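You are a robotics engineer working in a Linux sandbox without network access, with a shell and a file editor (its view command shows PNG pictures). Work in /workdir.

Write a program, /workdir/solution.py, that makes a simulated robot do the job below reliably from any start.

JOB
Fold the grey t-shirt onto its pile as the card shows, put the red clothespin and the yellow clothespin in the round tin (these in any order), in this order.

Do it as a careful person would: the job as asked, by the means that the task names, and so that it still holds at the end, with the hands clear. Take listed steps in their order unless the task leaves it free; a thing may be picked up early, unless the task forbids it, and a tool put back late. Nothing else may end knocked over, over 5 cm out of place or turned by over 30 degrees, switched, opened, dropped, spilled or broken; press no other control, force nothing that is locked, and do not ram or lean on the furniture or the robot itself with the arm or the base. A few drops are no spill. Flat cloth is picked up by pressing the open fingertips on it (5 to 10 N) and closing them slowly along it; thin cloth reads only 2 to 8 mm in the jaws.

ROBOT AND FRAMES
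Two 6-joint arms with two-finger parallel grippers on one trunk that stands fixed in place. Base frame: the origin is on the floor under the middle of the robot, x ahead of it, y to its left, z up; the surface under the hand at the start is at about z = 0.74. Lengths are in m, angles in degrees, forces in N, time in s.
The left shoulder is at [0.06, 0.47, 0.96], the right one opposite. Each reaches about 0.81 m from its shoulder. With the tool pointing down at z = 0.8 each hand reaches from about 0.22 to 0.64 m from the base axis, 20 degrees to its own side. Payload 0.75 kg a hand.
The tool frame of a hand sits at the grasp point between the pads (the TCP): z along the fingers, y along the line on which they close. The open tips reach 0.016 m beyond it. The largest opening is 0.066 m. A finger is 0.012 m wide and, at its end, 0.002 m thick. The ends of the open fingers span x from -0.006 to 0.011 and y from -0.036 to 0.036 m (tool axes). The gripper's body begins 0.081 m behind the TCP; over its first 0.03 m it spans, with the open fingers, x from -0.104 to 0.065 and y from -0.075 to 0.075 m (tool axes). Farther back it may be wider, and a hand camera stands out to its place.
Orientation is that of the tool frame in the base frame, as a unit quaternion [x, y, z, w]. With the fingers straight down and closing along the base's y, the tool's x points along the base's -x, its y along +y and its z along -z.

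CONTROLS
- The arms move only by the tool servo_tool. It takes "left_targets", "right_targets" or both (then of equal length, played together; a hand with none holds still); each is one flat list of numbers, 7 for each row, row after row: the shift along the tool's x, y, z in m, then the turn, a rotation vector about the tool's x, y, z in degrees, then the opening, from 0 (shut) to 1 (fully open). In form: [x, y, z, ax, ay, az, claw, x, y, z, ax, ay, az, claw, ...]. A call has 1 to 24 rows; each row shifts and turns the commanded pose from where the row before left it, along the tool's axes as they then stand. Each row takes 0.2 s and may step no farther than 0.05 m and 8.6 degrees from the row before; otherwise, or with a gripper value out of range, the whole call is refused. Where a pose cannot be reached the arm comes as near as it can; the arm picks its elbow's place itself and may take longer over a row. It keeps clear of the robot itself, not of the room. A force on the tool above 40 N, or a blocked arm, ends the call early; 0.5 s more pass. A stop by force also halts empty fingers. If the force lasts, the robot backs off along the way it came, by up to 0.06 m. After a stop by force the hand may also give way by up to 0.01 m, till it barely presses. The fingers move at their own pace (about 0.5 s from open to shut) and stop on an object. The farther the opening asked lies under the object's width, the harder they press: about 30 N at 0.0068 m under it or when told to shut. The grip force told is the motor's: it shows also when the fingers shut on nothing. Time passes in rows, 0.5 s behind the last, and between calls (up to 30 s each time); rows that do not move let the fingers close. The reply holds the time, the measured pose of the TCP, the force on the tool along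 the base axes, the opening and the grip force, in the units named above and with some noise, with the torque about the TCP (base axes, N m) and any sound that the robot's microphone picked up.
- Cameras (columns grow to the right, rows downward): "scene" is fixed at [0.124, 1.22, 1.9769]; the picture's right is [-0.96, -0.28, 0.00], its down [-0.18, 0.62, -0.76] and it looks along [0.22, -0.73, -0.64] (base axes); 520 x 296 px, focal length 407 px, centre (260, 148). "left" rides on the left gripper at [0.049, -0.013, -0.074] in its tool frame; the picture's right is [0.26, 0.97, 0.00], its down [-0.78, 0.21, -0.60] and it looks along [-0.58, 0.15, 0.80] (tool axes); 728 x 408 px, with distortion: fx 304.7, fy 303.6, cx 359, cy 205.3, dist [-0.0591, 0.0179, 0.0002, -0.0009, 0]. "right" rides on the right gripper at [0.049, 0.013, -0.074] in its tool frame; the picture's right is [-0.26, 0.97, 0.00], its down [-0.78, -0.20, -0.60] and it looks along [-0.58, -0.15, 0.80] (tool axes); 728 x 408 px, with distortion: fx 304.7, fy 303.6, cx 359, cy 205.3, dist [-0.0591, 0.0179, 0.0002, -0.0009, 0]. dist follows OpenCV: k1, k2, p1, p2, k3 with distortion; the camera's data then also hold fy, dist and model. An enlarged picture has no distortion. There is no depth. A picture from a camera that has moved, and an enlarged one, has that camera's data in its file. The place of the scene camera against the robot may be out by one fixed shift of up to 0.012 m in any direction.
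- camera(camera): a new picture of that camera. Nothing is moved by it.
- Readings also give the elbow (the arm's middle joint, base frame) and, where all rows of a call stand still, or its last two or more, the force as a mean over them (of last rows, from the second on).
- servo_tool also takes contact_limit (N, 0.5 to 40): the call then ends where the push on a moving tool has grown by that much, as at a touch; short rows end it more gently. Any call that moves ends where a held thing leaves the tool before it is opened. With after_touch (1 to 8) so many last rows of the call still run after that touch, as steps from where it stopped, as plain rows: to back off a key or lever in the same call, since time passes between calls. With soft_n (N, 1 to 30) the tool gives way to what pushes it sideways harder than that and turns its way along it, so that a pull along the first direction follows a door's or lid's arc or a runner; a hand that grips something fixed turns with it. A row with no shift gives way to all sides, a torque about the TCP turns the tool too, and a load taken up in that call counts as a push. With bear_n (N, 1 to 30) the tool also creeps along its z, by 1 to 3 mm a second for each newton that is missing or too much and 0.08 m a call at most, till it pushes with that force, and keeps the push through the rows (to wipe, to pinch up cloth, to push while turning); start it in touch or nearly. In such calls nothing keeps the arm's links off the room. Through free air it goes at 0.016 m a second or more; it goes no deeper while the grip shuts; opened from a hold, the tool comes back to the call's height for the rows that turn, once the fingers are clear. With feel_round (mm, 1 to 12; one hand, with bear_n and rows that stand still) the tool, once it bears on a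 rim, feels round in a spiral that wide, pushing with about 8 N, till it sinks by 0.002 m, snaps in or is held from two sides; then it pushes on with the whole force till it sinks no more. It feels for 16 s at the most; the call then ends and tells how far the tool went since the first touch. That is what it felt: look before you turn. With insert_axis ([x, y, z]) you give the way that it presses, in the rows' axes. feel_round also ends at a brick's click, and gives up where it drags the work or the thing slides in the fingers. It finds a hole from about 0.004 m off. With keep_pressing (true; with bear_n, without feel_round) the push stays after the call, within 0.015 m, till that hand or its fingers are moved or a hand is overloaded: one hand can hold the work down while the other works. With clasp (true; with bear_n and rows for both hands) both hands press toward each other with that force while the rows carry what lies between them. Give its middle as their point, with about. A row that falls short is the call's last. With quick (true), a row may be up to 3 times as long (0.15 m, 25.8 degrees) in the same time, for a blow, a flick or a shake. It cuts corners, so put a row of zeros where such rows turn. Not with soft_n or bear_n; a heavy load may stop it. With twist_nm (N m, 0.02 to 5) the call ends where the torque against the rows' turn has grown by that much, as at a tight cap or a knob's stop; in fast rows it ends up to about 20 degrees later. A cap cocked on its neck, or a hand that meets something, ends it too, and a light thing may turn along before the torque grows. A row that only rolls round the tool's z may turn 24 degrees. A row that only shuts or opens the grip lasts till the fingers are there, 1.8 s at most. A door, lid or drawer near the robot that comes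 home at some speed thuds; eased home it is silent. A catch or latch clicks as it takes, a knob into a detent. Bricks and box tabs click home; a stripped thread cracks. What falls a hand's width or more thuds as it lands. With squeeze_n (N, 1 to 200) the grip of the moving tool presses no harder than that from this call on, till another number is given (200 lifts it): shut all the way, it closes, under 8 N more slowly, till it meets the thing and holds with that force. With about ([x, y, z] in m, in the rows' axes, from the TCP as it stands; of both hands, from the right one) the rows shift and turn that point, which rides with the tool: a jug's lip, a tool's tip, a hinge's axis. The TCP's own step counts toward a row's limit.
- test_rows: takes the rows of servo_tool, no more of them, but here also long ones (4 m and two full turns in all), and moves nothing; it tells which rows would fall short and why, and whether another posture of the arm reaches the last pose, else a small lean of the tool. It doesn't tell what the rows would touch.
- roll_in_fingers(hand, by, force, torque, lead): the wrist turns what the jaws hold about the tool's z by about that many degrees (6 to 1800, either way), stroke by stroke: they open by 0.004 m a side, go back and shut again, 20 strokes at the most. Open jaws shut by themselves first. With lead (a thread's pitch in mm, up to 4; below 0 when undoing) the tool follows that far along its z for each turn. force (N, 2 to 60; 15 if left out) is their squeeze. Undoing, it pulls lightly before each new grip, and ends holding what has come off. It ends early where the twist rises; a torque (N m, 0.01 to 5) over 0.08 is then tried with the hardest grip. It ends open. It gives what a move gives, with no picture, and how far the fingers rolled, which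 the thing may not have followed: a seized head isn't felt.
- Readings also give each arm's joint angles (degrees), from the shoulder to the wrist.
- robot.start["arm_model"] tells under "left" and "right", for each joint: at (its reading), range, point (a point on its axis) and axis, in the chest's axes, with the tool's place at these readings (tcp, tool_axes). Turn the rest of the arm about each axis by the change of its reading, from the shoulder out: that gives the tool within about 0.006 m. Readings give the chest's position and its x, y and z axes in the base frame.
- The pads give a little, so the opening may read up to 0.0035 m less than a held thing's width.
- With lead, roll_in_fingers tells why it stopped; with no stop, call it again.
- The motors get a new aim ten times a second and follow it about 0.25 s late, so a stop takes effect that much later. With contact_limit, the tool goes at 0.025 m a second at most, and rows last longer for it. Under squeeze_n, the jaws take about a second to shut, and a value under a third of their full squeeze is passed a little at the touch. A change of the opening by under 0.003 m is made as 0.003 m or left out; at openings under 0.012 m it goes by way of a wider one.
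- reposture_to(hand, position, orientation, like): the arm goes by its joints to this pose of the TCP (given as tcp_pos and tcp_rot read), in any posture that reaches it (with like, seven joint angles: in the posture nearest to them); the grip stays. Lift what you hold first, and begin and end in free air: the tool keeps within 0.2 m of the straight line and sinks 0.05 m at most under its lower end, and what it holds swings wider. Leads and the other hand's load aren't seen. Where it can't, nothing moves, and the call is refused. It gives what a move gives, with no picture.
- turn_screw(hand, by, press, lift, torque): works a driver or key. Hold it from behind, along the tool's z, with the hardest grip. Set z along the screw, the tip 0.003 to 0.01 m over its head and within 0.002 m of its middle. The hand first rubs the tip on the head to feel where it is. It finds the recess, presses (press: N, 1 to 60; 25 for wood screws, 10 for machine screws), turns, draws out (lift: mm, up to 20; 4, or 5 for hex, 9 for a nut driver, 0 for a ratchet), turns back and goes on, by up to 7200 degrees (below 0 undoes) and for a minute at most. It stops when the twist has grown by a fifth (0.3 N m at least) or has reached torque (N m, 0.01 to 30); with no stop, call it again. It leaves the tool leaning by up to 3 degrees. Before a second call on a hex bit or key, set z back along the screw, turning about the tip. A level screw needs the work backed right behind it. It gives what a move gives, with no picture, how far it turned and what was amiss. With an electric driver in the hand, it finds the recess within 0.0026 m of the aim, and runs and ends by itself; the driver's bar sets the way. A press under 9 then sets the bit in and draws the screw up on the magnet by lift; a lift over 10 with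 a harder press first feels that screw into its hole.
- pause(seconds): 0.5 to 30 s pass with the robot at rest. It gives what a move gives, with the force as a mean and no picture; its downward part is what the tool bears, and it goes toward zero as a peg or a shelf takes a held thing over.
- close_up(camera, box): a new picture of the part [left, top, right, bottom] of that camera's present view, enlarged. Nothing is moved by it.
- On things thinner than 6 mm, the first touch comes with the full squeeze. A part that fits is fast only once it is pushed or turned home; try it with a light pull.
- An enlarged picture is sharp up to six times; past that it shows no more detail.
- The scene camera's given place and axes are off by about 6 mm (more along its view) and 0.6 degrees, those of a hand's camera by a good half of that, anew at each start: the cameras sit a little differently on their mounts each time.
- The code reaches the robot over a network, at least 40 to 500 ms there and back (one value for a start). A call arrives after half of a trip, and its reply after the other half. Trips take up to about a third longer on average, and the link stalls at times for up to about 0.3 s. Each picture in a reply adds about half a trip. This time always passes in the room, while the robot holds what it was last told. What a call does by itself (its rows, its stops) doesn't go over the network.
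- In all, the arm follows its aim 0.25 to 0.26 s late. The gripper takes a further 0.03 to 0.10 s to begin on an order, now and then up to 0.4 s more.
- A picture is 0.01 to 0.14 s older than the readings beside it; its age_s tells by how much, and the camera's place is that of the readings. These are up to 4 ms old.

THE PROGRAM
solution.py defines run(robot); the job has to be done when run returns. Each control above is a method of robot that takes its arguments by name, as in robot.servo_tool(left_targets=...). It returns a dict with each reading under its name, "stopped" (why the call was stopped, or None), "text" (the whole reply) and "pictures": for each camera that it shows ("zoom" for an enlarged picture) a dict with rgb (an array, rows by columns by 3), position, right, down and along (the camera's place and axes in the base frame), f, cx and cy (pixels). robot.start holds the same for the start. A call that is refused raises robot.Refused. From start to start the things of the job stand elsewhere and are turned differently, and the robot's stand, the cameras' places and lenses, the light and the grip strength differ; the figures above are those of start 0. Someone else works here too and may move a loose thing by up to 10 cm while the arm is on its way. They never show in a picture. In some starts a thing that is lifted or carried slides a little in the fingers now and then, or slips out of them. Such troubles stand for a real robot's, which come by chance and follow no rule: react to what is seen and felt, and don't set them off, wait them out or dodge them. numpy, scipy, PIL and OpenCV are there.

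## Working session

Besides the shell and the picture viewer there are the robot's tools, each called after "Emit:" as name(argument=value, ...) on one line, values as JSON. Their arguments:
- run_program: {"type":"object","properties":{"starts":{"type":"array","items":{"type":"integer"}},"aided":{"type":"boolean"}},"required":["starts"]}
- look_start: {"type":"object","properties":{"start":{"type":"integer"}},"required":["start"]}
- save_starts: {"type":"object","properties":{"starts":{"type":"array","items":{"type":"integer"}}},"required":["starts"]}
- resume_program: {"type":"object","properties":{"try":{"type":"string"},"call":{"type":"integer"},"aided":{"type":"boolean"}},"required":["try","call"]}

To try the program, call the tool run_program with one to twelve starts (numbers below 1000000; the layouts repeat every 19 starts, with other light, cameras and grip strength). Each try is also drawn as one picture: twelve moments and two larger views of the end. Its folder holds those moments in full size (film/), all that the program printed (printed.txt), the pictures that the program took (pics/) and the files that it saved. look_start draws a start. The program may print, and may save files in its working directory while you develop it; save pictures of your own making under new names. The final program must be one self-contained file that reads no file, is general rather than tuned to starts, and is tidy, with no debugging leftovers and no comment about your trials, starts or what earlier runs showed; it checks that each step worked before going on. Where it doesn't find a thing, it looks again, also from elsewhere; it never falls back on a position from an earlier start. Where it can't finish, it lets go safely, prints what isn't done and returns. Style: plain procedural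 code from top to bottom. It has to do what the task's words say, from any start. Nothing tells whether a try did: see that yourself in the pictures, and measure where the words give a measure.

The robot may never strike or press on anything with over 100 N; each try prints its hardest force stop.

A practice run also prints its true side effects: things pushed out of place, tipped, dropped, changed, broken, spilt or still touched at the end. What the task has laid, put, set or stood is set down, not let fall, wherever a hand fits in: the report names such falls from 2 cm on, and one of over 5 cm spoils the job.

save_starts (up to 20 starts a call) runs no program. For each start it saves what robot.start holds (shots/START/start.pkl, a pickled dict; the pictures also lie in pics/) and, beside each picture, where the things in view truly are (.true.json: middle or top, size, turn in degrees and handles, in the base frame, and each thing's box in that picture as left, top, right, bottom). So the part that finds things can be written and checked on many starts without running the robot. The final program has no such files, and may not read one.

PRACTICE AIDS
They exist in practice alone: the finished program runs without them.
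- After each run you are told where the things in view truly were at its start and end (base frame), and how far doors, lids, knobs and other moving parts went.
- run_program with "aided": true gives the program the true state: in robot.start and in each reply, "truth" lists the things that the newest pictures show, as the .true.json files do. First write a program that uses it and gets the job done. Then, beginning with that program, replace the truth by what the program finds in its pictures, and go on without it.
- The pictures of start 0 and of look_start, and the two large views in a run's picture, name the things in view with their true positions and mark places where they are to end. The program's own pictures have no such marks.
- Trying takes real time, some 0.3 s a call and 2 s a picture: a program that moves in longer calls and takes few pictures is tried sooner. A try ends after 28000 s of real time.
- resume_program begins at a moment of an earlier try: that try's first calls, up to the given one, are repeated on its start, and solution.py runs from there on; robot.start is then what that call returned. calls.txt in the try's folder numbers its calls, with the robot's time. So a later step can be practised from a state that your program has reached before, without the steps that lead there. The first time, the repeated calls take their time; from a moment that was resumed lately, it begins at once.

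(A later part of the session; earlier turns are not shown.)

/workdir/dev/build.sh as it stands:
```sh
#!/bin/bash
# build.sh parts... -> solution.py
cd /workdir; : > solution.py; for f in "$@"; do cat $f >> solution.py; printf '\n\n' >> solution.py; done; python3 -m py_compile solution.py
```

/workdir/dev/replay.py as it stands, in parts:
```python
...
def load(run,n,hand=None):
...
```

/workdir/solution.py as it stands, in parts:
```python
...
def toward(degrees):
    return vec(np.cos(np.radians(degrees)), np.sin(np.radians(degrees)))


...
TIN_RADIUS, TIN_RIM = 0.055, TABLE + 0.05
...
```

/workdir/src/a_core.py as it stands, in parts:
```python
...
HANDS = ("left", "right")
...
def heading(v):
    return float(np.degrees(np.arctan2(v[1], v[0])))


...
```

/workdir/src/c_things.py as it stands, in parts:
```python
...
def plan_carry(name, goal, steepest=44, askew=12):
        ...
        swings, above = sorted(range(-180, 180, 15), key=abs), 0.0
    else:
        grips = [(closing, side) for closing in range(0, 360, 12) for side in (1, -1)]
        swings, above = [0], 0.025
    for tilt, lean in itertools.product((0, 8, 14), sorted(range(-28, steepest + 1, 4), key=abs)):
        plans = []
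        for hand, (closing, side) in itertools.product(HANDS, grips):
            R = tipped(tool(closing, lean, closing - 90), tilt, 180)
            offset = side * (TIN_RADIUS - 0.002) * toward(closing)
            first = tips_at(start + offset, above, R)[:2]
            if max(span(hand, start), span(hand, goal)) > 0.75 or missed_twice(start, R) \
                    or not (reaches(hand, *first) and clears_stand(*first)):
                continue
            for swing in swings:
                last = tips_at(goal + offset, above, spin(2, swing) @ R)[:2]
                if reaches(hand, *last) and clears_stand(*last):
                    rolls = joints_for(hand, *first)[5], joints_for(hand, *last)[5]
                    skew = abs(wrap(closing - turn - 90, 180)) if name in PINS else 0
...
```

Emit:
run_program(starts=[52,47,43,42,46,49], aided=true)

```text
start 52: the program ran to its end; ended at 204 s after 125 calls; force stops 0; side effects: none; picture: runs/029_start52/film.png
truly, at the start (base frame, m): grey t-shirt middle [0.493, -0.238, 0.766], its own corners (two of the hem, then the upper outer ends) [[0.441, -0.265, 0.746], [0.463, -0.217, 0.742], [0.506, -0.27, 0.741], [0.479, -0.092, 0.747]], the middle of its top edge [0.53, -0.196, 0.742], 20% lying open; red clothespin middle [0.515, -0.043, 0.745], turned -165.0 degrees; tin top [0.666, 0.17, 0.744], turned -109.0 degrees; yellow clothespin middle [0.482, 0.117, 0.745], turned 2.0 degrees; round tin middle [0.666, 0.17, 0.765], turned -109.0 degrees
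truly, at the end (base frame, m): grey t-shirt middle [0.493, -0.238, 0.766], its own corners (two of the hem, then the upper outer ends) [[0.441, -0.265, 0.746], [0.463, -0.217, 0.742], [0.506, -0.27, 0.741], [0.479, -0.092, 0.747]], the middle of its top edge [0.53, -0.196, 0.742], 20% lying open; red clothespin middle [0.667, 0.166, 0.749], turned 165.0 degrees; tin top [0.659, 0.17, 0.744], turned -130.0 degrees; yellow clothespin middle [0.67, 0.171, 0.76], turned -9.0 degrees; round tin middle [0.659, 0.17, 0.765], turned -130.0 degrees; folded grey t-shirt middle [0.464, -0.576, 0.771], turned -84.0 degrees; folded grey t-shirt middle [0.465, -0.569, 0.75], turned -87.0 degrees; mug middle [0.93, 0.29, 0.787], turned -90.0 degrees
misses []

start 47: the program ran to its end; ended at 206 s after 129 calls; force stops 0; side effects: none; picture: runs/029_start47/film.png
truly, at the start (base frame, m): grey t-shirt middle [0.545, -0.155, 0.766], its own corners (two of the hem, then the upper outer ends) [[0.502, -0.196, 0.746], [0.51, -0.143, 0.742], [0.566, -0.183, 0.741], [0.491, -0.019, 0.747]], the middle of its top edge [0.569, -0.105, 0.742], 21% lying open; red clothespin middle [0.351, -0.019, 0.745], turned -1.0 degrees; tin top [0.588, 0.106, 0.744], turned -57.0 degrees; yellow clothespin middle [0.318, 0.235, 0.745], turned 120.0 degrees; round tin middle [0.588, 0.106, 0.765], turned -57.0 degrees; folded grey t-shirt middle [0.493, -0.536, 0.771], turned -107.0 degrees; folded grey t-shirt middle [0.492, -0.533, 0.75], turned -109.0 degrees
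truly, at the end (base frame, m): grey t-shirt middle [0.545, -0.155, 0.766], its own corners (two of the hem, then the upper outer ends) [[0.502, -0.196, 0.746], [0.51, -0.143, 0.742], [0.566, -0.183, 0.741], [0.491, -0.019, 0.747]], the middle of its top edge [0.569, -0.105, 0.742], 21% lying open; red clothespin middle [0.59, 0.107, 0.749], turned 116.0 degrees; tin top [0.587, 0.108, 0.744], turned -61.0 degrees; yellow clothespin middle [0.591, 0.113, 0.76], turned 132.0 degrees; round tin middle [0.587, 0.108, 0.765], turned -61.0 degrees; folded grey t-shirt middle [0.493, -0.536, 0.771], turned -107.0 degrees; folded grey t-shirt middle [0.492, -0.533, 0.75], turned -109.0 degrees
misses [array([0.32 , 0.237])]

start 43: the program ran to its end; ended at 286 s after 143 calls; force stops 0; side effects: none; picture: runs/029_start43/film.png
truly, at the start (base frame, m): grey t-shirt middle [0.393, -0.339, 0.766], its own corners (two of the hem, then the upper outer ends) [[0.349, -0.379, 0.746], [0.358, -0.326, 0.742], [0.414, -0.367, 0.741], [0.342, -0.202, 0.747]], the middle of its top edge [0.418, -0.289, 0.742], 20% lying open; red clothespin middle [0.3, 0.171, 0.745], turned -67.0 degrees; tin top [0.541, 0.054, 0.744], turned -85.0 degrees; yellow clothespin middle [0.284, 0.062, 0.745], turned 93.0 degrees; round tin middle [0.541, 0.054, 0.765], turned -85.0 degrees
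truly, at the end (base frame, m): grey t-shirt middle [0.393, -0.339, 0.766], its own corners (two of the hem, then the upper outer ends) [[0.349, -0.379, 0.746], [0.358, -0.326, 0.742], [0.414, -0.367, 0.741], [0.342, -0.202, 0.747]], the middle of its top edge [0.418, -0.289, 0.742], 20% lying open; red clothespin middle [0.534, 0.042, 0.749], turned -157.0 degrees; tin top [0.531, 0.038, 0.744], turned -91.0 degrees; yellow clothespin middle [0.535, 0.036, 0.76], turned 149.0 degrees; round tin middle [0.531, 0.038, 0.765], turned -91.0 degrees; folded grey t-shirt middle [0.435, -0.629, 0.771], turned -100.0 degrees; folded grey t-shirt middle [0.433, -0.632, 0.75], turned -102.0 degrees; mug middle [0.83, 0.19, 0.787], turned -90.0 degrees
misses []

start 42: the program ran to its end; ended at 259 s after 138 calls; force stops 1, the hardest at 40 N; side effects: none; picture: runs/029_start42/film.png
truly, at the start (base frame, m): grey t-shirt middle [0.553, -0.329, 0.766], its own corners (two of the hem, then the upper outer ends) [[0.497, -0.352, 0.746], [0.524, -0.305, 0.742], [0.562, -0.363, 0.741], [0.552, -0.183, 0.747]], the middle of its top edge [0.593, -0.291, 0.742], 20% lying open; red clothespin middle [0.349, 0.113, 0.745], turned 78.0 degrees; tin top [0.525, 0.018, 0.744], turned -124.0 degrees; yellow clothespin middle [0.42, -0.115, 0.745], turned -172.0 degrees; round tin middle [0.525, 0.018, 0.765], turned -124.0 degrees
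truly, at the end (base frame, m): grey t-shirt middle [0.553, -0.329, 0.766], its own corners (two of the hem, then the upper outer ends) [[0.497, -0.352, 0.746], [0.524, -0.305, 0.742], [0.562, -0.363, 0.741], [0.552, -0.183, 0.747]], the middle of its top edge [0.593, -0.291, 0.742], 20% lying open; red clothespin middle [0.521, 0.004, 0.749], turned 61.0 degrees; tin top [0.518, 0.005, 0.744], turned -119.0 degrees; yellow clothespin middle [0.518, 0.002, 0.76], turned -172.0 degrees; round tin middle [0.518, 0.005, 0.765], turned -119.0 degrees; folded grey t-shirt middle [0.408, -0.713, 0.771], turned -83.0 degrees; folded grey t-shirt middle [0.409, -0.704, 0.75], turned -85.0 degrees
misses []

start 46: the program ran to its end; ended at 315 s after 152 calls; force stops 1, the hardest at 42 N; side effects: none; picture: runs/029_start46/film.png
truly, at the start (base frame, m): grey t-shirt middle [0.418, -0.226, 0.766], its own corners (two of the hem, then the upper outer ends) [[0.362, -0.248, 0.746], [0.389, -0.202, 0.742], [0.427, -0.26, 0.741], [0.418, -0.08, 0.747]], the middle of its top edge [0.458, -0.189, 0.742], 20% lying open; red clothespin middle [0.341, 0.11, 0.745], turned 111.0 degrees; tin top [0.547, 0.176, 0.744], turned 56.0 degrees; yellow clothespin middle [0.283, 0.031, 0.745], turned 107.0 degrees; round tin middle [0.547, 0.176, 0.765], turned 56.0 degrees; folded grey t-shirt middle [0.395, -0.558, 0.771], turned -88.0 degrees; folded grey t-shirt middle [0.392, -0.554, 0.75], turned -90.0 degrees
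truly, at the end (base frame, m): grey t-shirt middle [0.418, -0.226, 0.766], its own corners (two of the hem, then the upper outer ends) [[0.362, -0.248, 0.746], [0.389, -0.202, 0.742], [0.427, -0.26, 0.741], [0.418, -0.08, 0.747]], the middle of its top edge [0.458, -0.189, 0.742], 20% lying open; red clothespin middle [0.548, 0.179, 0.749], turned 101.0 degrees; tin top [0.547, 0.179, 0.744], turned 55.0 degrees; yellow clothespin middle [0.548, 0.175, 0.76], turned 107.0 degrees; round tin middle [0.547, 0.179, 0.765], turned 55.0 degrees; folded grey t-shirt middle [0.395, -0.558, 0.771], turned -88.0 degrees; folded grey t-shirt middle [0.392, -0.554, 0.75], turned -90.0 degrees; mug middle [0.83, 0.29, 0.787], turned -90.0 degrees
misses []

start 49: the program ran to its end; ended at 277 s after 141 calls; force stops 0; side effects: none; picture: runs/029_start49/film.png
truly, at the start (base frame, m): grey t-shirt middle [0.633, -0.266, 0.766], its own corners (two of the hem, then the upper outer ends) [[0.584, -0.3, 0.746], [0.6, -0.249, 0.742], [0.65, -0.297, 0.741], [0.602, -0.123, 0.747]], the middle of its top edge [0.665, -0.22, 0.742], 20% lying open; red clothespin middle [0.403, 0.067, 0.745], turned 99.0 degrees; tin top [0.675, 0.164, 0.744], turned -56.0 degrees; yellow clothespin middle [0.305, 0.034, 0.745], turned -60.0 degrees; round tin middle [0.675, 0.164, 0.765], turned -56.0 degrees
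truly, at the end (base frame, m): grey t-shirt middle [0.633, -0.266, 0.766], its own corners (two of the hem, then the upper outer ends) [[0.584, -0.3, 0.746], [0.6, -0.249, 0.742], [0.65, -0.297, 0.741], [0.602, -0.123, 0.747]], the middle of its top edge [0.665, -0.22, 0.742], 20% lying open; red clothespin middle [0.667, 0.175, 0.749], turned 143.0 degrees; tin top [0.663, 0.178, 0.744], turned -68.0 degrees; yellow clothespin middle [0.661, 0.181, 0.76], turned -40.0 degrees; round tin middle [0.663, 0.178, 0.765], turned -68.0 degrees; folded grey t-shirt middle [0.492, -0.518, 0.771], turned -72.0 degrees; folded grey t-shirt middle [0.49, -0.509, 0.75], turned -75.0 degrees; mug middle [0.93, 0.29, 0.787], turned -90.0 degrees
misses []
```

```bash
cd /workdir && cat > /tmp/x.py <<'E'
exec(open('/workdir/dev/replay.py').read())
for k in sys.argv[2:]:
    L=pickle.load(open(f'/workdir/runs/{sys.argv[1]}_start{k}/log.pkl','rb')); last={}
    print('==',k)
    for i,e in enumerate(L):
        r=e[2]
        if e[0]=='servo_tool':
            for h in HANDS:
                if h+'_targets' in e[1] and (r[h+'_opening']<0.02 and r[h+'_tcp_pos'][2]<0.83 or r['stopped']):
                    R=Rotation.from_quat(r[h+'_tcp_rot']).as_matrix()
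                    print('   ',i,h,r[h+'_tcp_pos'],'closing %.0f'%heading(R[:2,1]),'z',R[:,2].round(2),'ytilt %.2f'%R[2,1],r[h+'_opening'],r[h+'_force'],(r['stopped'] or '')[:60])
        elif e[0]=='camera':
            for t in r.get('truth') or []:
                n=t['name']
                if n in('round tin','red clothespin','yellow clothespin'):
                    s=(t['centre'],t['yaw'])
                    if last.get(n)!=s: print(i,n,*s)
                    last[n]=s
E
python /tmp/x.py 029 52 49 47 42 46 | cut -c1-190
```

```text
== 52
1 red clothespin [0.515, -0.043, 0.745] -165.0
1 yellow clothespin [0.482, 0.117, 0.745] 2.0
1 round tin [0.666, 0.17, 0.765] -109.0
    35 left [0.4829, 0.1095, 0.7549] closing 87 z [ 0.04  0.01 -1.  ] ytilt 0.01 0.0135 [4.6, -5.2, 6.9] 
    36 left [0.645, 0.3498, 0.7752] closing 133 z [ 0.03  0.03 -1.  ] ytilt 0.00 0.0135 [-20.8, 3.9, 1.7] 
    37 left [0.6493, 0.3485, 0.7552] closing 133 z [ 0.05  0.02 -1.  ] ytilt -0.02 0.0135 [15.0, -3.0, 9.0] 
40 yellow clothespin [0.647, 0.351, 0.745] 47.0
    45 right [0.5123, -0.0427, 0.758] closing -75 z [ 0.16  0.08 -0.98] ytilt -0.03 0.0135 [-16.1, -17.1, 6.7] 
    47 right [0.6189, -0.3574, 0.7922] closing -89 z [ 0.18  0.03 -0.98] ytilt -0.03 0.0133 [-1.4, 0.0, 3.3] 
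    48 right [0.6147, -0.3582, 0.7586] closing -89 z [ 0.19  0.03 -0.98] ytilt -0.03 0.0133 [6.5, 2.3, 10.4] 
51 red clothespin [0.619, -0.359, 0.745] 179.0
    58 left [0.6327, 0.2005, 0.7786] closing -65 z [ 0.44  0.23 -0.87] ytilt -0.03 0.0049 [-14.7, 10.8, 3.8] 
    59 left [0.7171, 0.3653, 0.7999] closing -65 z [ 0.43  0.24 -0.87] ytilt -0.04 0.0047 [-22.7, 7.0, 1.8] 
    60 left [0.723, 0.3644, 0.7824] closing -65 z [ 0.45  0.24 -0.86] ytilt -0.03 0.0047 [-17.0, 4.4, 6.8] 
63 round tin [0.75, 0.328, 0.765] -117.0
    68 left [0.7171, 0.361, 0.7767] closing -65 z [ 0.43  0.24 -0.87] ytilt -0.04 0.0029 [-18.5, 4.7, 4.0] 
    69 left [0.6221, 0.1996, 0.7797] closing -66 z [ 0.41  0.24 -0.88] ytilt -0.06 0.0029 [0.4, -0.2, -6.2] 
    70 left [0.6388, 0.2017, 0.7863] closing -65 z [ 0.44  0.23 -0.87] ytilt -0.03 0.0029 [-18.9, 11.5, 2.4] 
73 round tin [0.669, 0.167, 0.765] -128.0
    81 right [0.6257, -0.3556, 0.7592] closing 90 z [ 0.05  0.03 -1.  ] ytilt 0.03 0.0135 [0.7, 0.2, 5.4] 
    83 right [0.3605, 0.0073, 0.7954] closing 90 z [ 0.02  0.05 -1.  ] ytilt 0.05 0.0135 [-0.5, -1.0, 3.0] 
    84 right [0.3607, 0.0061, 0.7581] closing 91 z [ 0.03  0.05 -1.  ] ytilt 0.05 0.0135 [4.1, 5.6, 10.8] 
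87 red clothespin [0.357, -0.003, 0.745] -180.0
    97 left [0.3436, -0.0164, 0.7601] closing 84 z [ 0.5  -0.03 -0.86] ytilt 0.02 0.0131 [-6.5, 12.5, 10.5] 
    99 left [0.6634, 0.1599, 0.7918] closing 71 z [ 0.47 -0.11 -0.87] ytilt 0.06 0.0131 [-17.2, 10.4, 3.1] 
    100 left [0.6667, 0.1581, 0.7663] closing 70 z [ 0.49 -0.12 -0.86] ytilt 0.06 0.0131 [0.9, -0.1, 6.9] 
103 red clothespin [0.671, 0.166, 0.749] 165.0
103 round tin [0.664, 0.169, 0.765] -129.0
    114 left [0.6433, 0.3324, 0.7583] closing -49 z [ 0.31  0.3  -0.9 ] ytilt -0.02 0.0141 [-10.5, 1.7, 9.4] 
    116 left [0.6571, 0.1613, 0.8047] closing -107 z [ 0.43 -0.08 -0.9 ] ytilt -0.05 0.0139 [-0.4, -0.2, 5.0] 
    117 left [0.6582, 0.1601, 0.7724] closing -107 z [ 0.44 -0.09 -0.89] ytilt -0.05 0.0139 [4.3, -3.3, 7.4] 
120 red clothespin [0.667, 0.166, 0.749] 165.0
120 yellow clothespin [0.67, 0.171, 0.76] -9.0
120 round tin [0.659, 0.17, 0.765] -130.0
== 49
1 red clothespin [0.403, 0.067, 0.745] 99.0
1 yellow clothespin [0.305, 0.034, 0.745] -60.0
1 round tin [0.675, 0.164, 0.765] -56.0
    35 right [0.401, 0.0589, 0.7536] closing 1 z [ 0.04  0.24 -0.97] ytilt 0.05 0.0135 [6.8, 9.6, 3.2] 
    36 right [0.3314, -0.3503, 0.7741] closing 3 z [-0.02  0.26 -0.97] ytilt -0.01 0.0135 [7.6, 1.6, -7.6] 
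    37 right [0.3327, -0.3545, 0.76] closing 3 z [-0.01  0.27 -0.96] ytilt 0.01 0.0135 [1.6, 0.3, 5.3] 
40 red clothespin [0.338, -0.351, 0.745] 87.0
    45 right [0.3093, 0.0292, 0.7578] closing 34 z [ 0.04 -0.03 -1.  ] ytilt 0.02 0.0135 [5.7, 12.2, 5.7] 
    48 right [0.3296, -0.7404, 0.7855] closing 35 z [-0.03  0.01 -1.  ] ytilt -0.02 0.0135 [1.2, -0.3, 3.1] 
    49 right [0.3294, -0.7401, 0.7597] closing 35 z [-0.03  0.   -1.  ] ytilt -0.02 0.0135 [0.6, -0.3, 14.7] 
52 yellow clothespin [0.327, -0.741, 0.745] -60.0
    59 left [0.6394, 0.2153, 0.777] closing -59 z [ 0.35  0.19 -0.92] ytilt 0.02 0.0047 [11.4, -6.7, 5.6] 
    60 left [0.7063, 0.378, 0.796] closing -59 z [ 0.35  0.19 -0.92] ytilt 0.02 0.0044 [-20.4, 5.0, 2.2] 
    61 left [0.7118, 0.3754, 0.7805] closing -59 z [ 0.36  0.18 -0.92] ytilt 0.03 0.0042 [-21.9, 4.5, 5.8] 
64 round tin [0.744, 0.326, 0.765] -59.0
    69 left [0.718, 0.3773, 0.7801] closing -72 z [ 0.35  0.06 -0.93] ytilt 0.06 0.0034 [5.5, -1.5, 5.0] 
    70 left [0.6474, 0.2159, 0.7946] closing -72 z [ 0.32  0.08 -0.94] ytilt 0.03 0.0034 [-19.3, 9.8, 0.7] 
    71 left [0.652, 0.224, 0.7828] closing -71 z [ 0.32  0.08 -0.94] ytilt 0.03 0.0034 [-15.5, 7.8, 3.2] 
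74 round tin [0.675, 0.169, 0.765] -63.0
    82 right [0.3356, -0.3466, 0.758] closing -177 z [ 0.   -0.02 -1.  ] ytilt -0.00 0.0135 [2.6, 0.7, 4.4] 
    83 right [0.367, -0.0001, 0.7806] closing -178 z [ 0.03 -0.04 -1.  ] ytilt -0.03 0.0135 [-8.7, -14.6, 2.4] 
    84 right [0.3671, 0.0002, 0.7579] closing -178 z [ 0.03 -0.05 -1.  ] ytilt -0.03 0.0135 [-5.6, -10.0, 2.7] 
87 red clothespin [0.365, -0.002, 0.745] 86.0
    97 left [0.3739, 0.0109, 0.763] closing 177 z [-0.05 -0.51 -0.86] ytilt 0.03 0.0135 [-0.6, -0.6, 4.9] 
    99 left [0.6722, 0.1845, 0.799] closing -124 z [ 0.36 -0.31 -0.88] ytilt 0.06 0.0135 [3.2, -0.7, 4.0] 
    100 left [0.6739, 0.1815, 0.7714] closing -124 z [ 0.38 -0.32 -0.87] ytilt 0.06 0.0135 [-1.5, 1.1, 9.9] 
103 red clothespin [0.669, 0.173, 0.749] 144.0
103 round tin [0.665, 0.175, 0.765] -67.0
    113 right [0.3254, -0.7371, 0.757] closing 35 z [-0.04  0.01 -1.  ] ytilt -0.03 0.014 [-6.3, 4.2, 6.1] 
    116 right [0.3698, -0.0022, 0.7957] closing 34 z [ 0.04 -0.04 -1.  ] ytilt 0.01 0.014 [0.6, 1.5, 4.2] 
    117 right [0.368, -0.0049, 0.7554] closing 34 z [ 0.04 -0.04 -1.  ] ytilt 0.01 0.014 [-8.7, -12.1, 4.1] 
120 yellow clothespin [0.365, -0.008, 0.745] -58.0
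    130 left [0.3697, 0.008, 0.7583] closing -157 z [ 0.12 -0.4  -0.91] ytilt 0.04 0.0135 [-3.0, 3.4, 4.2] 
    132 left [0.6624, 0.1896, 0.8097] closing -129 z [ 0.28 -0.31 -0.91] ytilt 0.07 0.0135 [1.1, 0.2, 4.2] 
    133 left [0.6617, 0.1895, 0.7742] closing -129 z [ 0.28 -0.31 -0.91] ytilt 0.07 0.0135 [4.2, -1.5, 3.7] 
136 red clothespin [0.667, 0.175, 0.749] 143.0
136 yellow clothespin [0.661, 0.181, 0.76] -40.0
136 round tin [0.663, 0.178, 0.765] -68.0
== 47
1 red clothespin [0.351, -0.019, 0.745] -1.0
1 yellow clothespin [0.318, 0.235, 0.745] 120.0
1 round tin [0.588, 0.106, 0.765] -57.0
    35 left [0.3201, 0.2333, 0.7591] closing 31 z [ 0.   -0.02 -1.  ] ytilt -0.01 0.0 [0.2, 0.7, 3.8] 
38 yellow clothespin [0.374, 0.202, 0.745] 117.0
    41 left [0.3758, 0.1975, 0.7565] closing 28 z [-0.01 -0.02 -1.  ] ytilt -0.02 0.0134 [0.7, -0.4, 3.6] 
    42 left [0.5392, 0.3912, 0.7811] closing 28 z [-0.01 -0.03 -1.  ] ytilt -0.02 0.0134 [-5.6, 1.1, 1.7] 
    43 left [0.5414, 0.3919, 0.7563] closing 27 z [-0.01 -0.03 -1.  ] ytilt -0.02 0.0134 [-12.7, 2.2, 6.0] 
46 yellow clothespin [0.539, 0.395, 0.745] 117.0
    51 right [0.3562, -0.0248, 0.7576] closing 93 z [ 0.03 -0.04 -1.  ] ytilt -0.04 0.0134 [-3.8, -6.1, 6.0] 
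    52 right [0.2788, -0.3806, 0.7784] closing 95 z [-0.02 -0.03 -1.  ] ytilt -0.03 0.0134 [9.0, 2.7, -5.9] 
    53 right [0.2794, -0.3804, 0.7599] closing 95 z [-0.01 -0.01 -1.  ] ytilt -0.01 0.0134 [2.1, 0.9, 12.3] 
56 red clothespin [0.277, -0.38, 0.745] 0.0
    63 left [0.5644, 0.1546, 0.7826] closing 118 z [-0.01 -0.03 -1.  ] ytilt -0.02 0.0034 [12.7, -7.1, 2.9] 
    64 left [0.6536, 0.4247, 0.8002] closing 119 z [-0.02 -0.03 -1.  ] ytilt -0.02 0.0029 [-25.3, 1.9, 0.0] 
    65 left [0.6556, 0.4217, 0.7864] closing 119 z [-0.01 -0.03 -1.  ] ytilt -0.02 0.0029 [-20.4, 2.0, 4.1] 
68 round tin [0.683, 0.377, 0.765] -51.0
    73 left [0.6491, 0.4181, 0.7845] closing 131 z [ 0.   -0.04 -1.  ] ytilt -0.03 0.0034 [10.1, -1.1, 5.2] 
    74 left [0.553, 0.1492, 0.8066] closing 130 z [-0.02 -0.02 -1.  ] ytilt -0.00 0.003 [-22.4, 13.5, 0.8] 
    75 left [0.5582, 0.1483, 0.785] closing 131 z [-0.01 -0.03 -1.  ] ytilt -0.01 0.0034 [-21.2, 11.9, 5.4] 
78 round tin [0.588, 0.104, 0.765] -58.0
    86 right [0.2793, -0.3853, 0.7561] closing 95 z [-0.01 -0.01 -1.  ] ytilt -0.01 0.0134 [-1.0, -5.7, 11.7] 
    87 right [0.3227, -0.0069, 0.7781] closing 94 z [ 0.02 -0.05 -1.  ] ytilt -0.05 0.0134 [-8.3, -15.3, 3.0] 
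    88 right [0.3236, -0.0045, 0.7595] closing 94 z [ 0.03 -0.04 -1.  ] ytilt -0.04 0.0134 [1.6, 2.0, 4.0] 
91 red clothespin [0.318, -0.002, 0.745] -1.0
    101 left [0.3259, -0.0027, 0.7577] closing 88 z [-0.29 -0.02 -0.96] ytilt -0.02 0.0131 [5.8, -9.1, 4.3] 
    103 left [0.5885, 0.1118, 0.7981] closing -151 z [ 0.13 -0.26 -0.96] ytilt 0.01 0.0131 [3.9, -1.2, 2.4] 
    104 left [0.5873, 0.1124, 0.7611] closing -152 z [ 0.13 -0.27 -0.96] ytilt 0.01 0.0131 [6.7, -4.2, 6.5] 
107 red clothespin [0.59, 0.107, 0.749] 116.0
107 round tin [0.587, 0.108, 0.765] -61.0
    118 left [0.5369, 0.399, 0.7583] closing -153 z [ 0.1  -0.21 -0.97] ytilt 0.01 0.0134 [-0.7, -1.5, 5.4] 
    120 left [0.5885, 0.1166, 0.8097] closing -139 z [ 0.13 -0.18 -0.98] ytilt 0.02 0.0134 [5.0, -3.9, 3.7] 
    121 left [0.5882, 0.1171, 0.7736] closing -138 z [ 0.13 -0.18 -0.97] ytilt 0.02 0.0134 [-3.0, 1.4, 6.3] 
124 yellow clothespin [0.591, 0.113, 0.76] 132.0
== 42
1 red clothespin [0.349, 0.113, 0.745] 78.0
1 yellow clothespin [0.42, -0.115, 0.745] -172.0
1 round tin [0.525, 0.018, 0.765] -124.0
    35 right [0.3415, 0.1186, 0.7587] closing -10 z [ 0.12  0.29 -0.95] ytilt 0.07 0.0136 [0.8, 1.3, 3.6] 
    38 right [0.5896, -0.5449, 0.7871] closing -10 z [ 0.09  0.21 -0.97] ytilt 0.05 0.0136 [3.3, -0.9, 3.1] 
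    39 right [0.5869, -0.5438, 0.7556] closing -11 z [ 0.1   0.21 -0.97] ytilt 0.06 0.0136 [3.0, -1.0, 8.5] 
42 red clothespin [0.586, -0.533, 0.745] 76.0
    47 right [0.4006, -0.1005, 0.7599] closing -78 z [ 0.37  0.11 -0.92] ytilt -0.03 0.0136 [0.9, 0.6, 4.1] 
    49 right [0.7226, -0.3851, 0.7917] closing -95 z [ 0.4  -0.06 -0.92] ytilt 0.02 0.0136 [2.2, 0.0, 3.8] 
    50 right [0.7234, -0.3849, 0.7623] closing -95 z [ 0.41 -0.05 -0.91] ytilt 0.02 0.0136 [19.6, 3.5, 5.6] 
53 yellow clothespin [0.73, -0.393, 0.745] 174.0
    61 right [0.5135, -0.0209, 0.7887] closing -93 z [ 0.29  0.   -0.96] ytilt -0.02 0.0036 [-6.5, -8.6, 4.2] 
    62 right [0.3334, -0.3802, 0.8031] closing -92 z [ 0.25  0.01 -0.97] ytilt -0.01 0.0036 [8.1, 3.6, -5.4] 
    63 right [0.3356, -0.3786, 0.7892] closing -91 z [ 0.27  0.02 -0.96] ytilt -0.03 0.0036 [-1.0, -0.1, 11.2] 
66 round tin [0.351, -0.338, 0.765] -127.0
    69 right [0.3574, -0.3857, 0.7828] closing 100 z [ 0.07 -0.01 -1.  ] ytilt -0.02 0.0024 [-1.7, 0.2, 4.8] 
    70 right [0.4033, -0.5154, 0.8036] closing 99 z [ 0.05 -0.03 -1.  ] ytilt -0.04 0.002 [-9.0, 2.0, 0.7] 
    71 right [0.4066, -0.5194, 0.7827] closing 100 z [ 0.05 -0.03 -1.  ] ytilt -0.04 0.0024 [-9.0, 1.0, 7.0] 
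74 round tin [0.394, -0.469, 0.765] -121.0
    79 right [0.4024, -0.5205, 0.7832] closing 100 z [ 0.06 -0.03 -1.  ] ytilt -0.04 0.0024 [2.2, -0.4, 6.5] 
    80 right [0.3547, -0.3865, 0.8011] closing 100 z [ 0.05 -0.01 -1.  ] ytilt -0.02 0.002 [9.3, 2.7, -6.2] 
    81 right [0.3573, -0.3848, 0.7872] closing 99 z [ 0.07 -0.01 -1.  ] ytilt -0.02 0.0024 [2.1, 0.4, 6.1] 
84 round tin [0.35, -0.34, 0.765] -122.0
    87 right [0.3197, -0.3724, 0.7825] closing -103 z [ 0.3  -0.02 -0.95] ytilt -0.05 0.0024 [-1.4, 0.8, 3.6] 
    88 right [0.5, -0.019, 0.7998] closing -105 z [ 0.33 -0.07 -0.94] ytilt -0.02 0.0024 [-13.6, -16.8, 0.0] 
    89 right [0.5051, -0.013, 0.8009] closing -105 z [ 0.34 -0.05 -0.94] ytilt -0.04 0.0024 [7.0, 9.7, -0.2] stopped in row 4 (right hand): the force on the tool passed 
92 round tin [0.527, 0.021, 0.765] -118.0
    101 right [0.5813, -0.5431, 0.7515] closing -14 z [ 0.14  0.35 -0.93] ytilt 0.05 0.0136 [6.8, -3.6, 7.1] 
    104 right [0.521, 0.0244, 0.8037] closing -29 z [ 0.27  0.37 -0.89] ytilt 0.07 0.0136 [2.8, 3.8, 4.1] 
    105 right [0.5199, 0.025, 0.7687] closing -28 z [ 0.28  0.39 -0.88] ytilt 0.07 0.0136 [2.6, 4.2, 4.6] 
110 red clothespin [0.521, 0.009, 0.749] 60.0
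110 round tin [0.519, 0.006, 0.765] -119.0
    126 right [0.7241, -0.3899, 0.7625] closing -95 z [ 0.46 -0.05 -0.88] ytilt 0.01 0.0136 [-14.1, -4.0, 6.3] 
    128 right [0.504, 0.019, 0.8127] closing -79 z [ 0.46  0.1  -0.88] ytilt -0.01 0.0136 [-7.9, -10.1, 2.9] 
    129 right [0.5045, 0.0195, 0.7759] closing -79 z [ 0.46  0.1  -0.88] ytilt -0.01 0.0136 [-13.1, -16.8, 6.1] 
133 red clothespin [0.521, 0.004, 0.749] 61.0
133 yellow clothespin [0.518, 0.002, 0.76] -172.0
133 round tin [0.518, 0.005, 0.765] -119.0
== 46
1 red clothespin [0.341, 0.11, 0.745] 111.0
1 yellow clothespin [0.283, 0.031, 0.745] 107.0
1 round tin [0.547, 0.176, 0.765] 56.0
    35 right [0.3487, 0.1039, 0.7518] closing 9 z [-0.02  0.35 -0.94] ytilt 0.03 0.0134 [8.6, 13.4, 6.0] 
    37 right [0.2787, -0.3691, 0.7872] closing 10 z [-0.04  0.33 -0.94] ytilt 0.02 0.0134 [2.1, 0.8, 4.0] 
    38 right [0.2763, -0.3702, 0.7551] closing 10 z [-0.04  0.33 -0.94] ytilt 0.01 0.0134 [3.3, -0.4, 1.0] stopped in row 6 (right hand): the force on the tool passed 
41 red clothespin [0.279, -0.359, 0.745] 98.0
    46 right [0.2862, 0.0286, 0.7521] closing 16 z [ 0.03 -0.01 -1.  ] ytilt 0.03 0.0134 [3.0, 5.4, 5.2] 
    49 right [0.299, -0.8028, 0.7856] closing 17 z [ 0.01 -0.01 -1.  ] ytilt 0.00 0.0134 [0.3, 0.0, 4.5] 
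    50 right [0.2946, -0.8004, 0.7546] closing 17 z [ 0.   -0.01 -1.  ] ytilt 0.00 0.0134 [0.2, 0.5, 8.2] 
53 yellow clothespin [0.294, -0.798, 0.745] 107.0
    60 left [0.5123, 0.2113, 0.7805] closing -49 z [ 0.22  0.24 -0.95] ytilt -0.04 0.0039 [4.2, -4.5, 4.7] 
    61 left [0.6745, 0.3689, 0.8004] closing -48 z [ 0.18  0.25 -0.95] ytilt -0.06 0.0036 [-19.8, 6.3, 1.2] 
    62 left [0.6749, 0.367, 0.7846] closing -48 z [ 0.19  0.24 -0.95] ytilt -0.05 0.0036 [3.3, -1.5, 4.8] 
65 round tin [0.711, 0.334, 0.765] 57.0
    79 left [0.6853, 0.3708, 0.7803] closing -60 z [ 0.22  0.19 -0.96] ytilt -0.05 0.0025 [15.4, -3.7, 4.1] 
    80 left [0.5174, 0.2167, 0.7921] closing -61 z [ 0.23  0.2  -0.95] ytilt -0.07 0.0022 [13.4, -11.1, -6.8] 
    81 left [0.523, 0.2189, 0.7918] closing -61 z [ 0.25  0.19 -0.95] ytilt -0.05 0.0022 [-1.2, 0.0, 3.3] 
84 round tin [0.549, 0.178, 0.765] 55.0
    92 right [0.2773, -0.355, 0.7565] closing -171 z [ 0.02 -0.   -1.  ] ytilt -0.02 0.0134 [-4.0, -1.6, 9.1] 
    94 right [0.2879, 0.0069, 0.7821] closing -171 z [ 0.02 -0.01 -1.  ] ytilt -0.02 0.0134 [0.4, -1.0, 3.9] 
    95 right [0.2853, 0.006, 0.7524] closing -171 z [ 0.02 -0.01 -1.  ] ytilt -0.02 0.0134 [0.5, -0.4, 7.4] 
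98 red clothespin [0.286, 0.001, 0.745] 98.0
    108 left [0.2941, 0.0019, 0.7541] closing 6 z [ 0.05  0.05 -1.  ] ytilt 0.05 0.0134 [1.2, -1.9, 5.8] 
    110 left [0.5544, 0.1752, 0.7973] closing 7 z [ 0.    0.06 -1.  ] ytilt 0.01 0.0134 [1.7, -1.6, 4.2] 
    111 left [0.5536, 0.176, 0.76] closing 7 z [ 0.    0.07 -1.  ] ytilt 0.01 0.0134 [-4.0, 1.2, 8.8] 
114 red clothespin [0.548, 0.179, 0.749] 100.0
114 round tin [0.547, 0.179, 0.765] 55.0
    124 right [0.3008, -0.7953, 0.7544] closing 18 z [ 0.01 -0.01 -1.  ] ytilt 0.00 0.0132 [-1.5, 7.1, 7.7] 
    127 right [0.2883, 0.0028, 0.7796] closing 17 z [ 0.02 -0.01 -1.  ] ytilt 0.02 0.0132 [-2.7, -6.9, 4.3] 
    128 right [0.2885, 0.0026, 0.7539] closing 17 z [ 0.02 -0.01 -1.  ] ytilt 0.02 0.0132 [0.0, 0.4, 3.6] 
131 yellow clothespin [0.287, 0.001, 0.745] 106.0
    141 left [0.2956, 0.0037, 0.7548] closing 13 z [ 0.05  0.05 -1.  ] ytilt 0.06 0.0134 [-1.2, -0.6, 3.9] 
    143 left [0.5515, 0.1767, 0.8095] closing 15 z [ 0.01  0.07 -1.  ] ytilt 0.02 0.0132 [2.9, -1.3, 4.4] 
    144 left [0.5519, 0.1761, 0.7712] closing 14 z [ 0.01  0.07 -1.  ] ytilt 0.02 0.0132 [-3.1, 1.9, 9.4] 
147 red clothespin [0.548, 0.179, 0.749] 101.0
147 yellow clothespin [0.548, 0.175, 0.76] 107.0
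```

```bash
cd /workdir && python - <<'E'
def sub(f,a,b,n=1):
    s=open(f).read(); assert s.count(a)==n,(f,a,s.count(a)); open(f,'w').write(s.replace(a,b))
sub('src/c_things.py','''            offset = side * (TIN_RADIUS - 0.002) * toward(closing)
''','''            # Leaning pads meet the tin's wall behind their tips; they must meet it squarely, or it turns.
            offset = side * (TIN_RADIUS - 0.002) * toward(closing) + abs(side) * 0.011 * R[:2, 2]
''')
E
OMP_NUM_THREADS=1 timeout 400 python /tmp/v.py; rm -rf old/src030; cp -r src old/src030; dev/build.sh src/[a-g]_*.py; python - <<'E'
s=open('/workdir/solution.py').read().rstrip()+'\n'
open('/workdir/solution.py','w').write(s)
E
python -m py_compile solution.py; awk 'length>120' solution.py; grep -n "note(\|keep(\| open(\|truth\|pickle" solution.py; cp solution.py old/clean030.py
```

```text
026_start22 3 yL yL rR tR | tR rR yL yL [True, True, True]
026_start23 4 rR yR tR tR | tR* rR yR [True, True, True]
026_start26 7 rL rR yR tR* tR tR | tR* rR yR [True, True, True]
026_start29 10 yR rR tL tR | tR tL rR yR [True, True, True]
026_start30 11 rR yR tL* | tL* rR rL yR yL [True, True, True]
026_start31 12 yL rL tL | tL rL yL [True, True, True]
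026_start36 17 rL rR yR tL tR | tR rR yR [True, True, True]
026_start38 0 yL rL tL | tL rL yL [True, True, True]
026_start43 5 rL rR yR tR* | tR tL rR yR* yL [True, True, True]
026_start46 8 rR yR tL | tL rR rL yR yL [True, True, True]
026_start54 16 rL yL tL | tL rL yL [True, True, True]
026_start56 18 rL yL tL | tL rL yL [True, True, True]
027_start39 1 yL rR tL tR | tR tL rR rL yL [True, True, True]
027_start40 2 rL yR tL* tR tR | tR tL rL yR yL [True, True, True]
027_start44 6 rL yL tL | tL rL yL [True, True, True]
027_start47 9 yL rR tL | tL rR rL* yL [True, True, True]
027_start51 13 yL rL rR tL | tL rR rL yL [True, True, True]
027_start52 14 yL rR tL* | tL* rR rL* yL [True, True, True]
027_start53 15 yL rL tL | tL rL yL [True, True, True]
```

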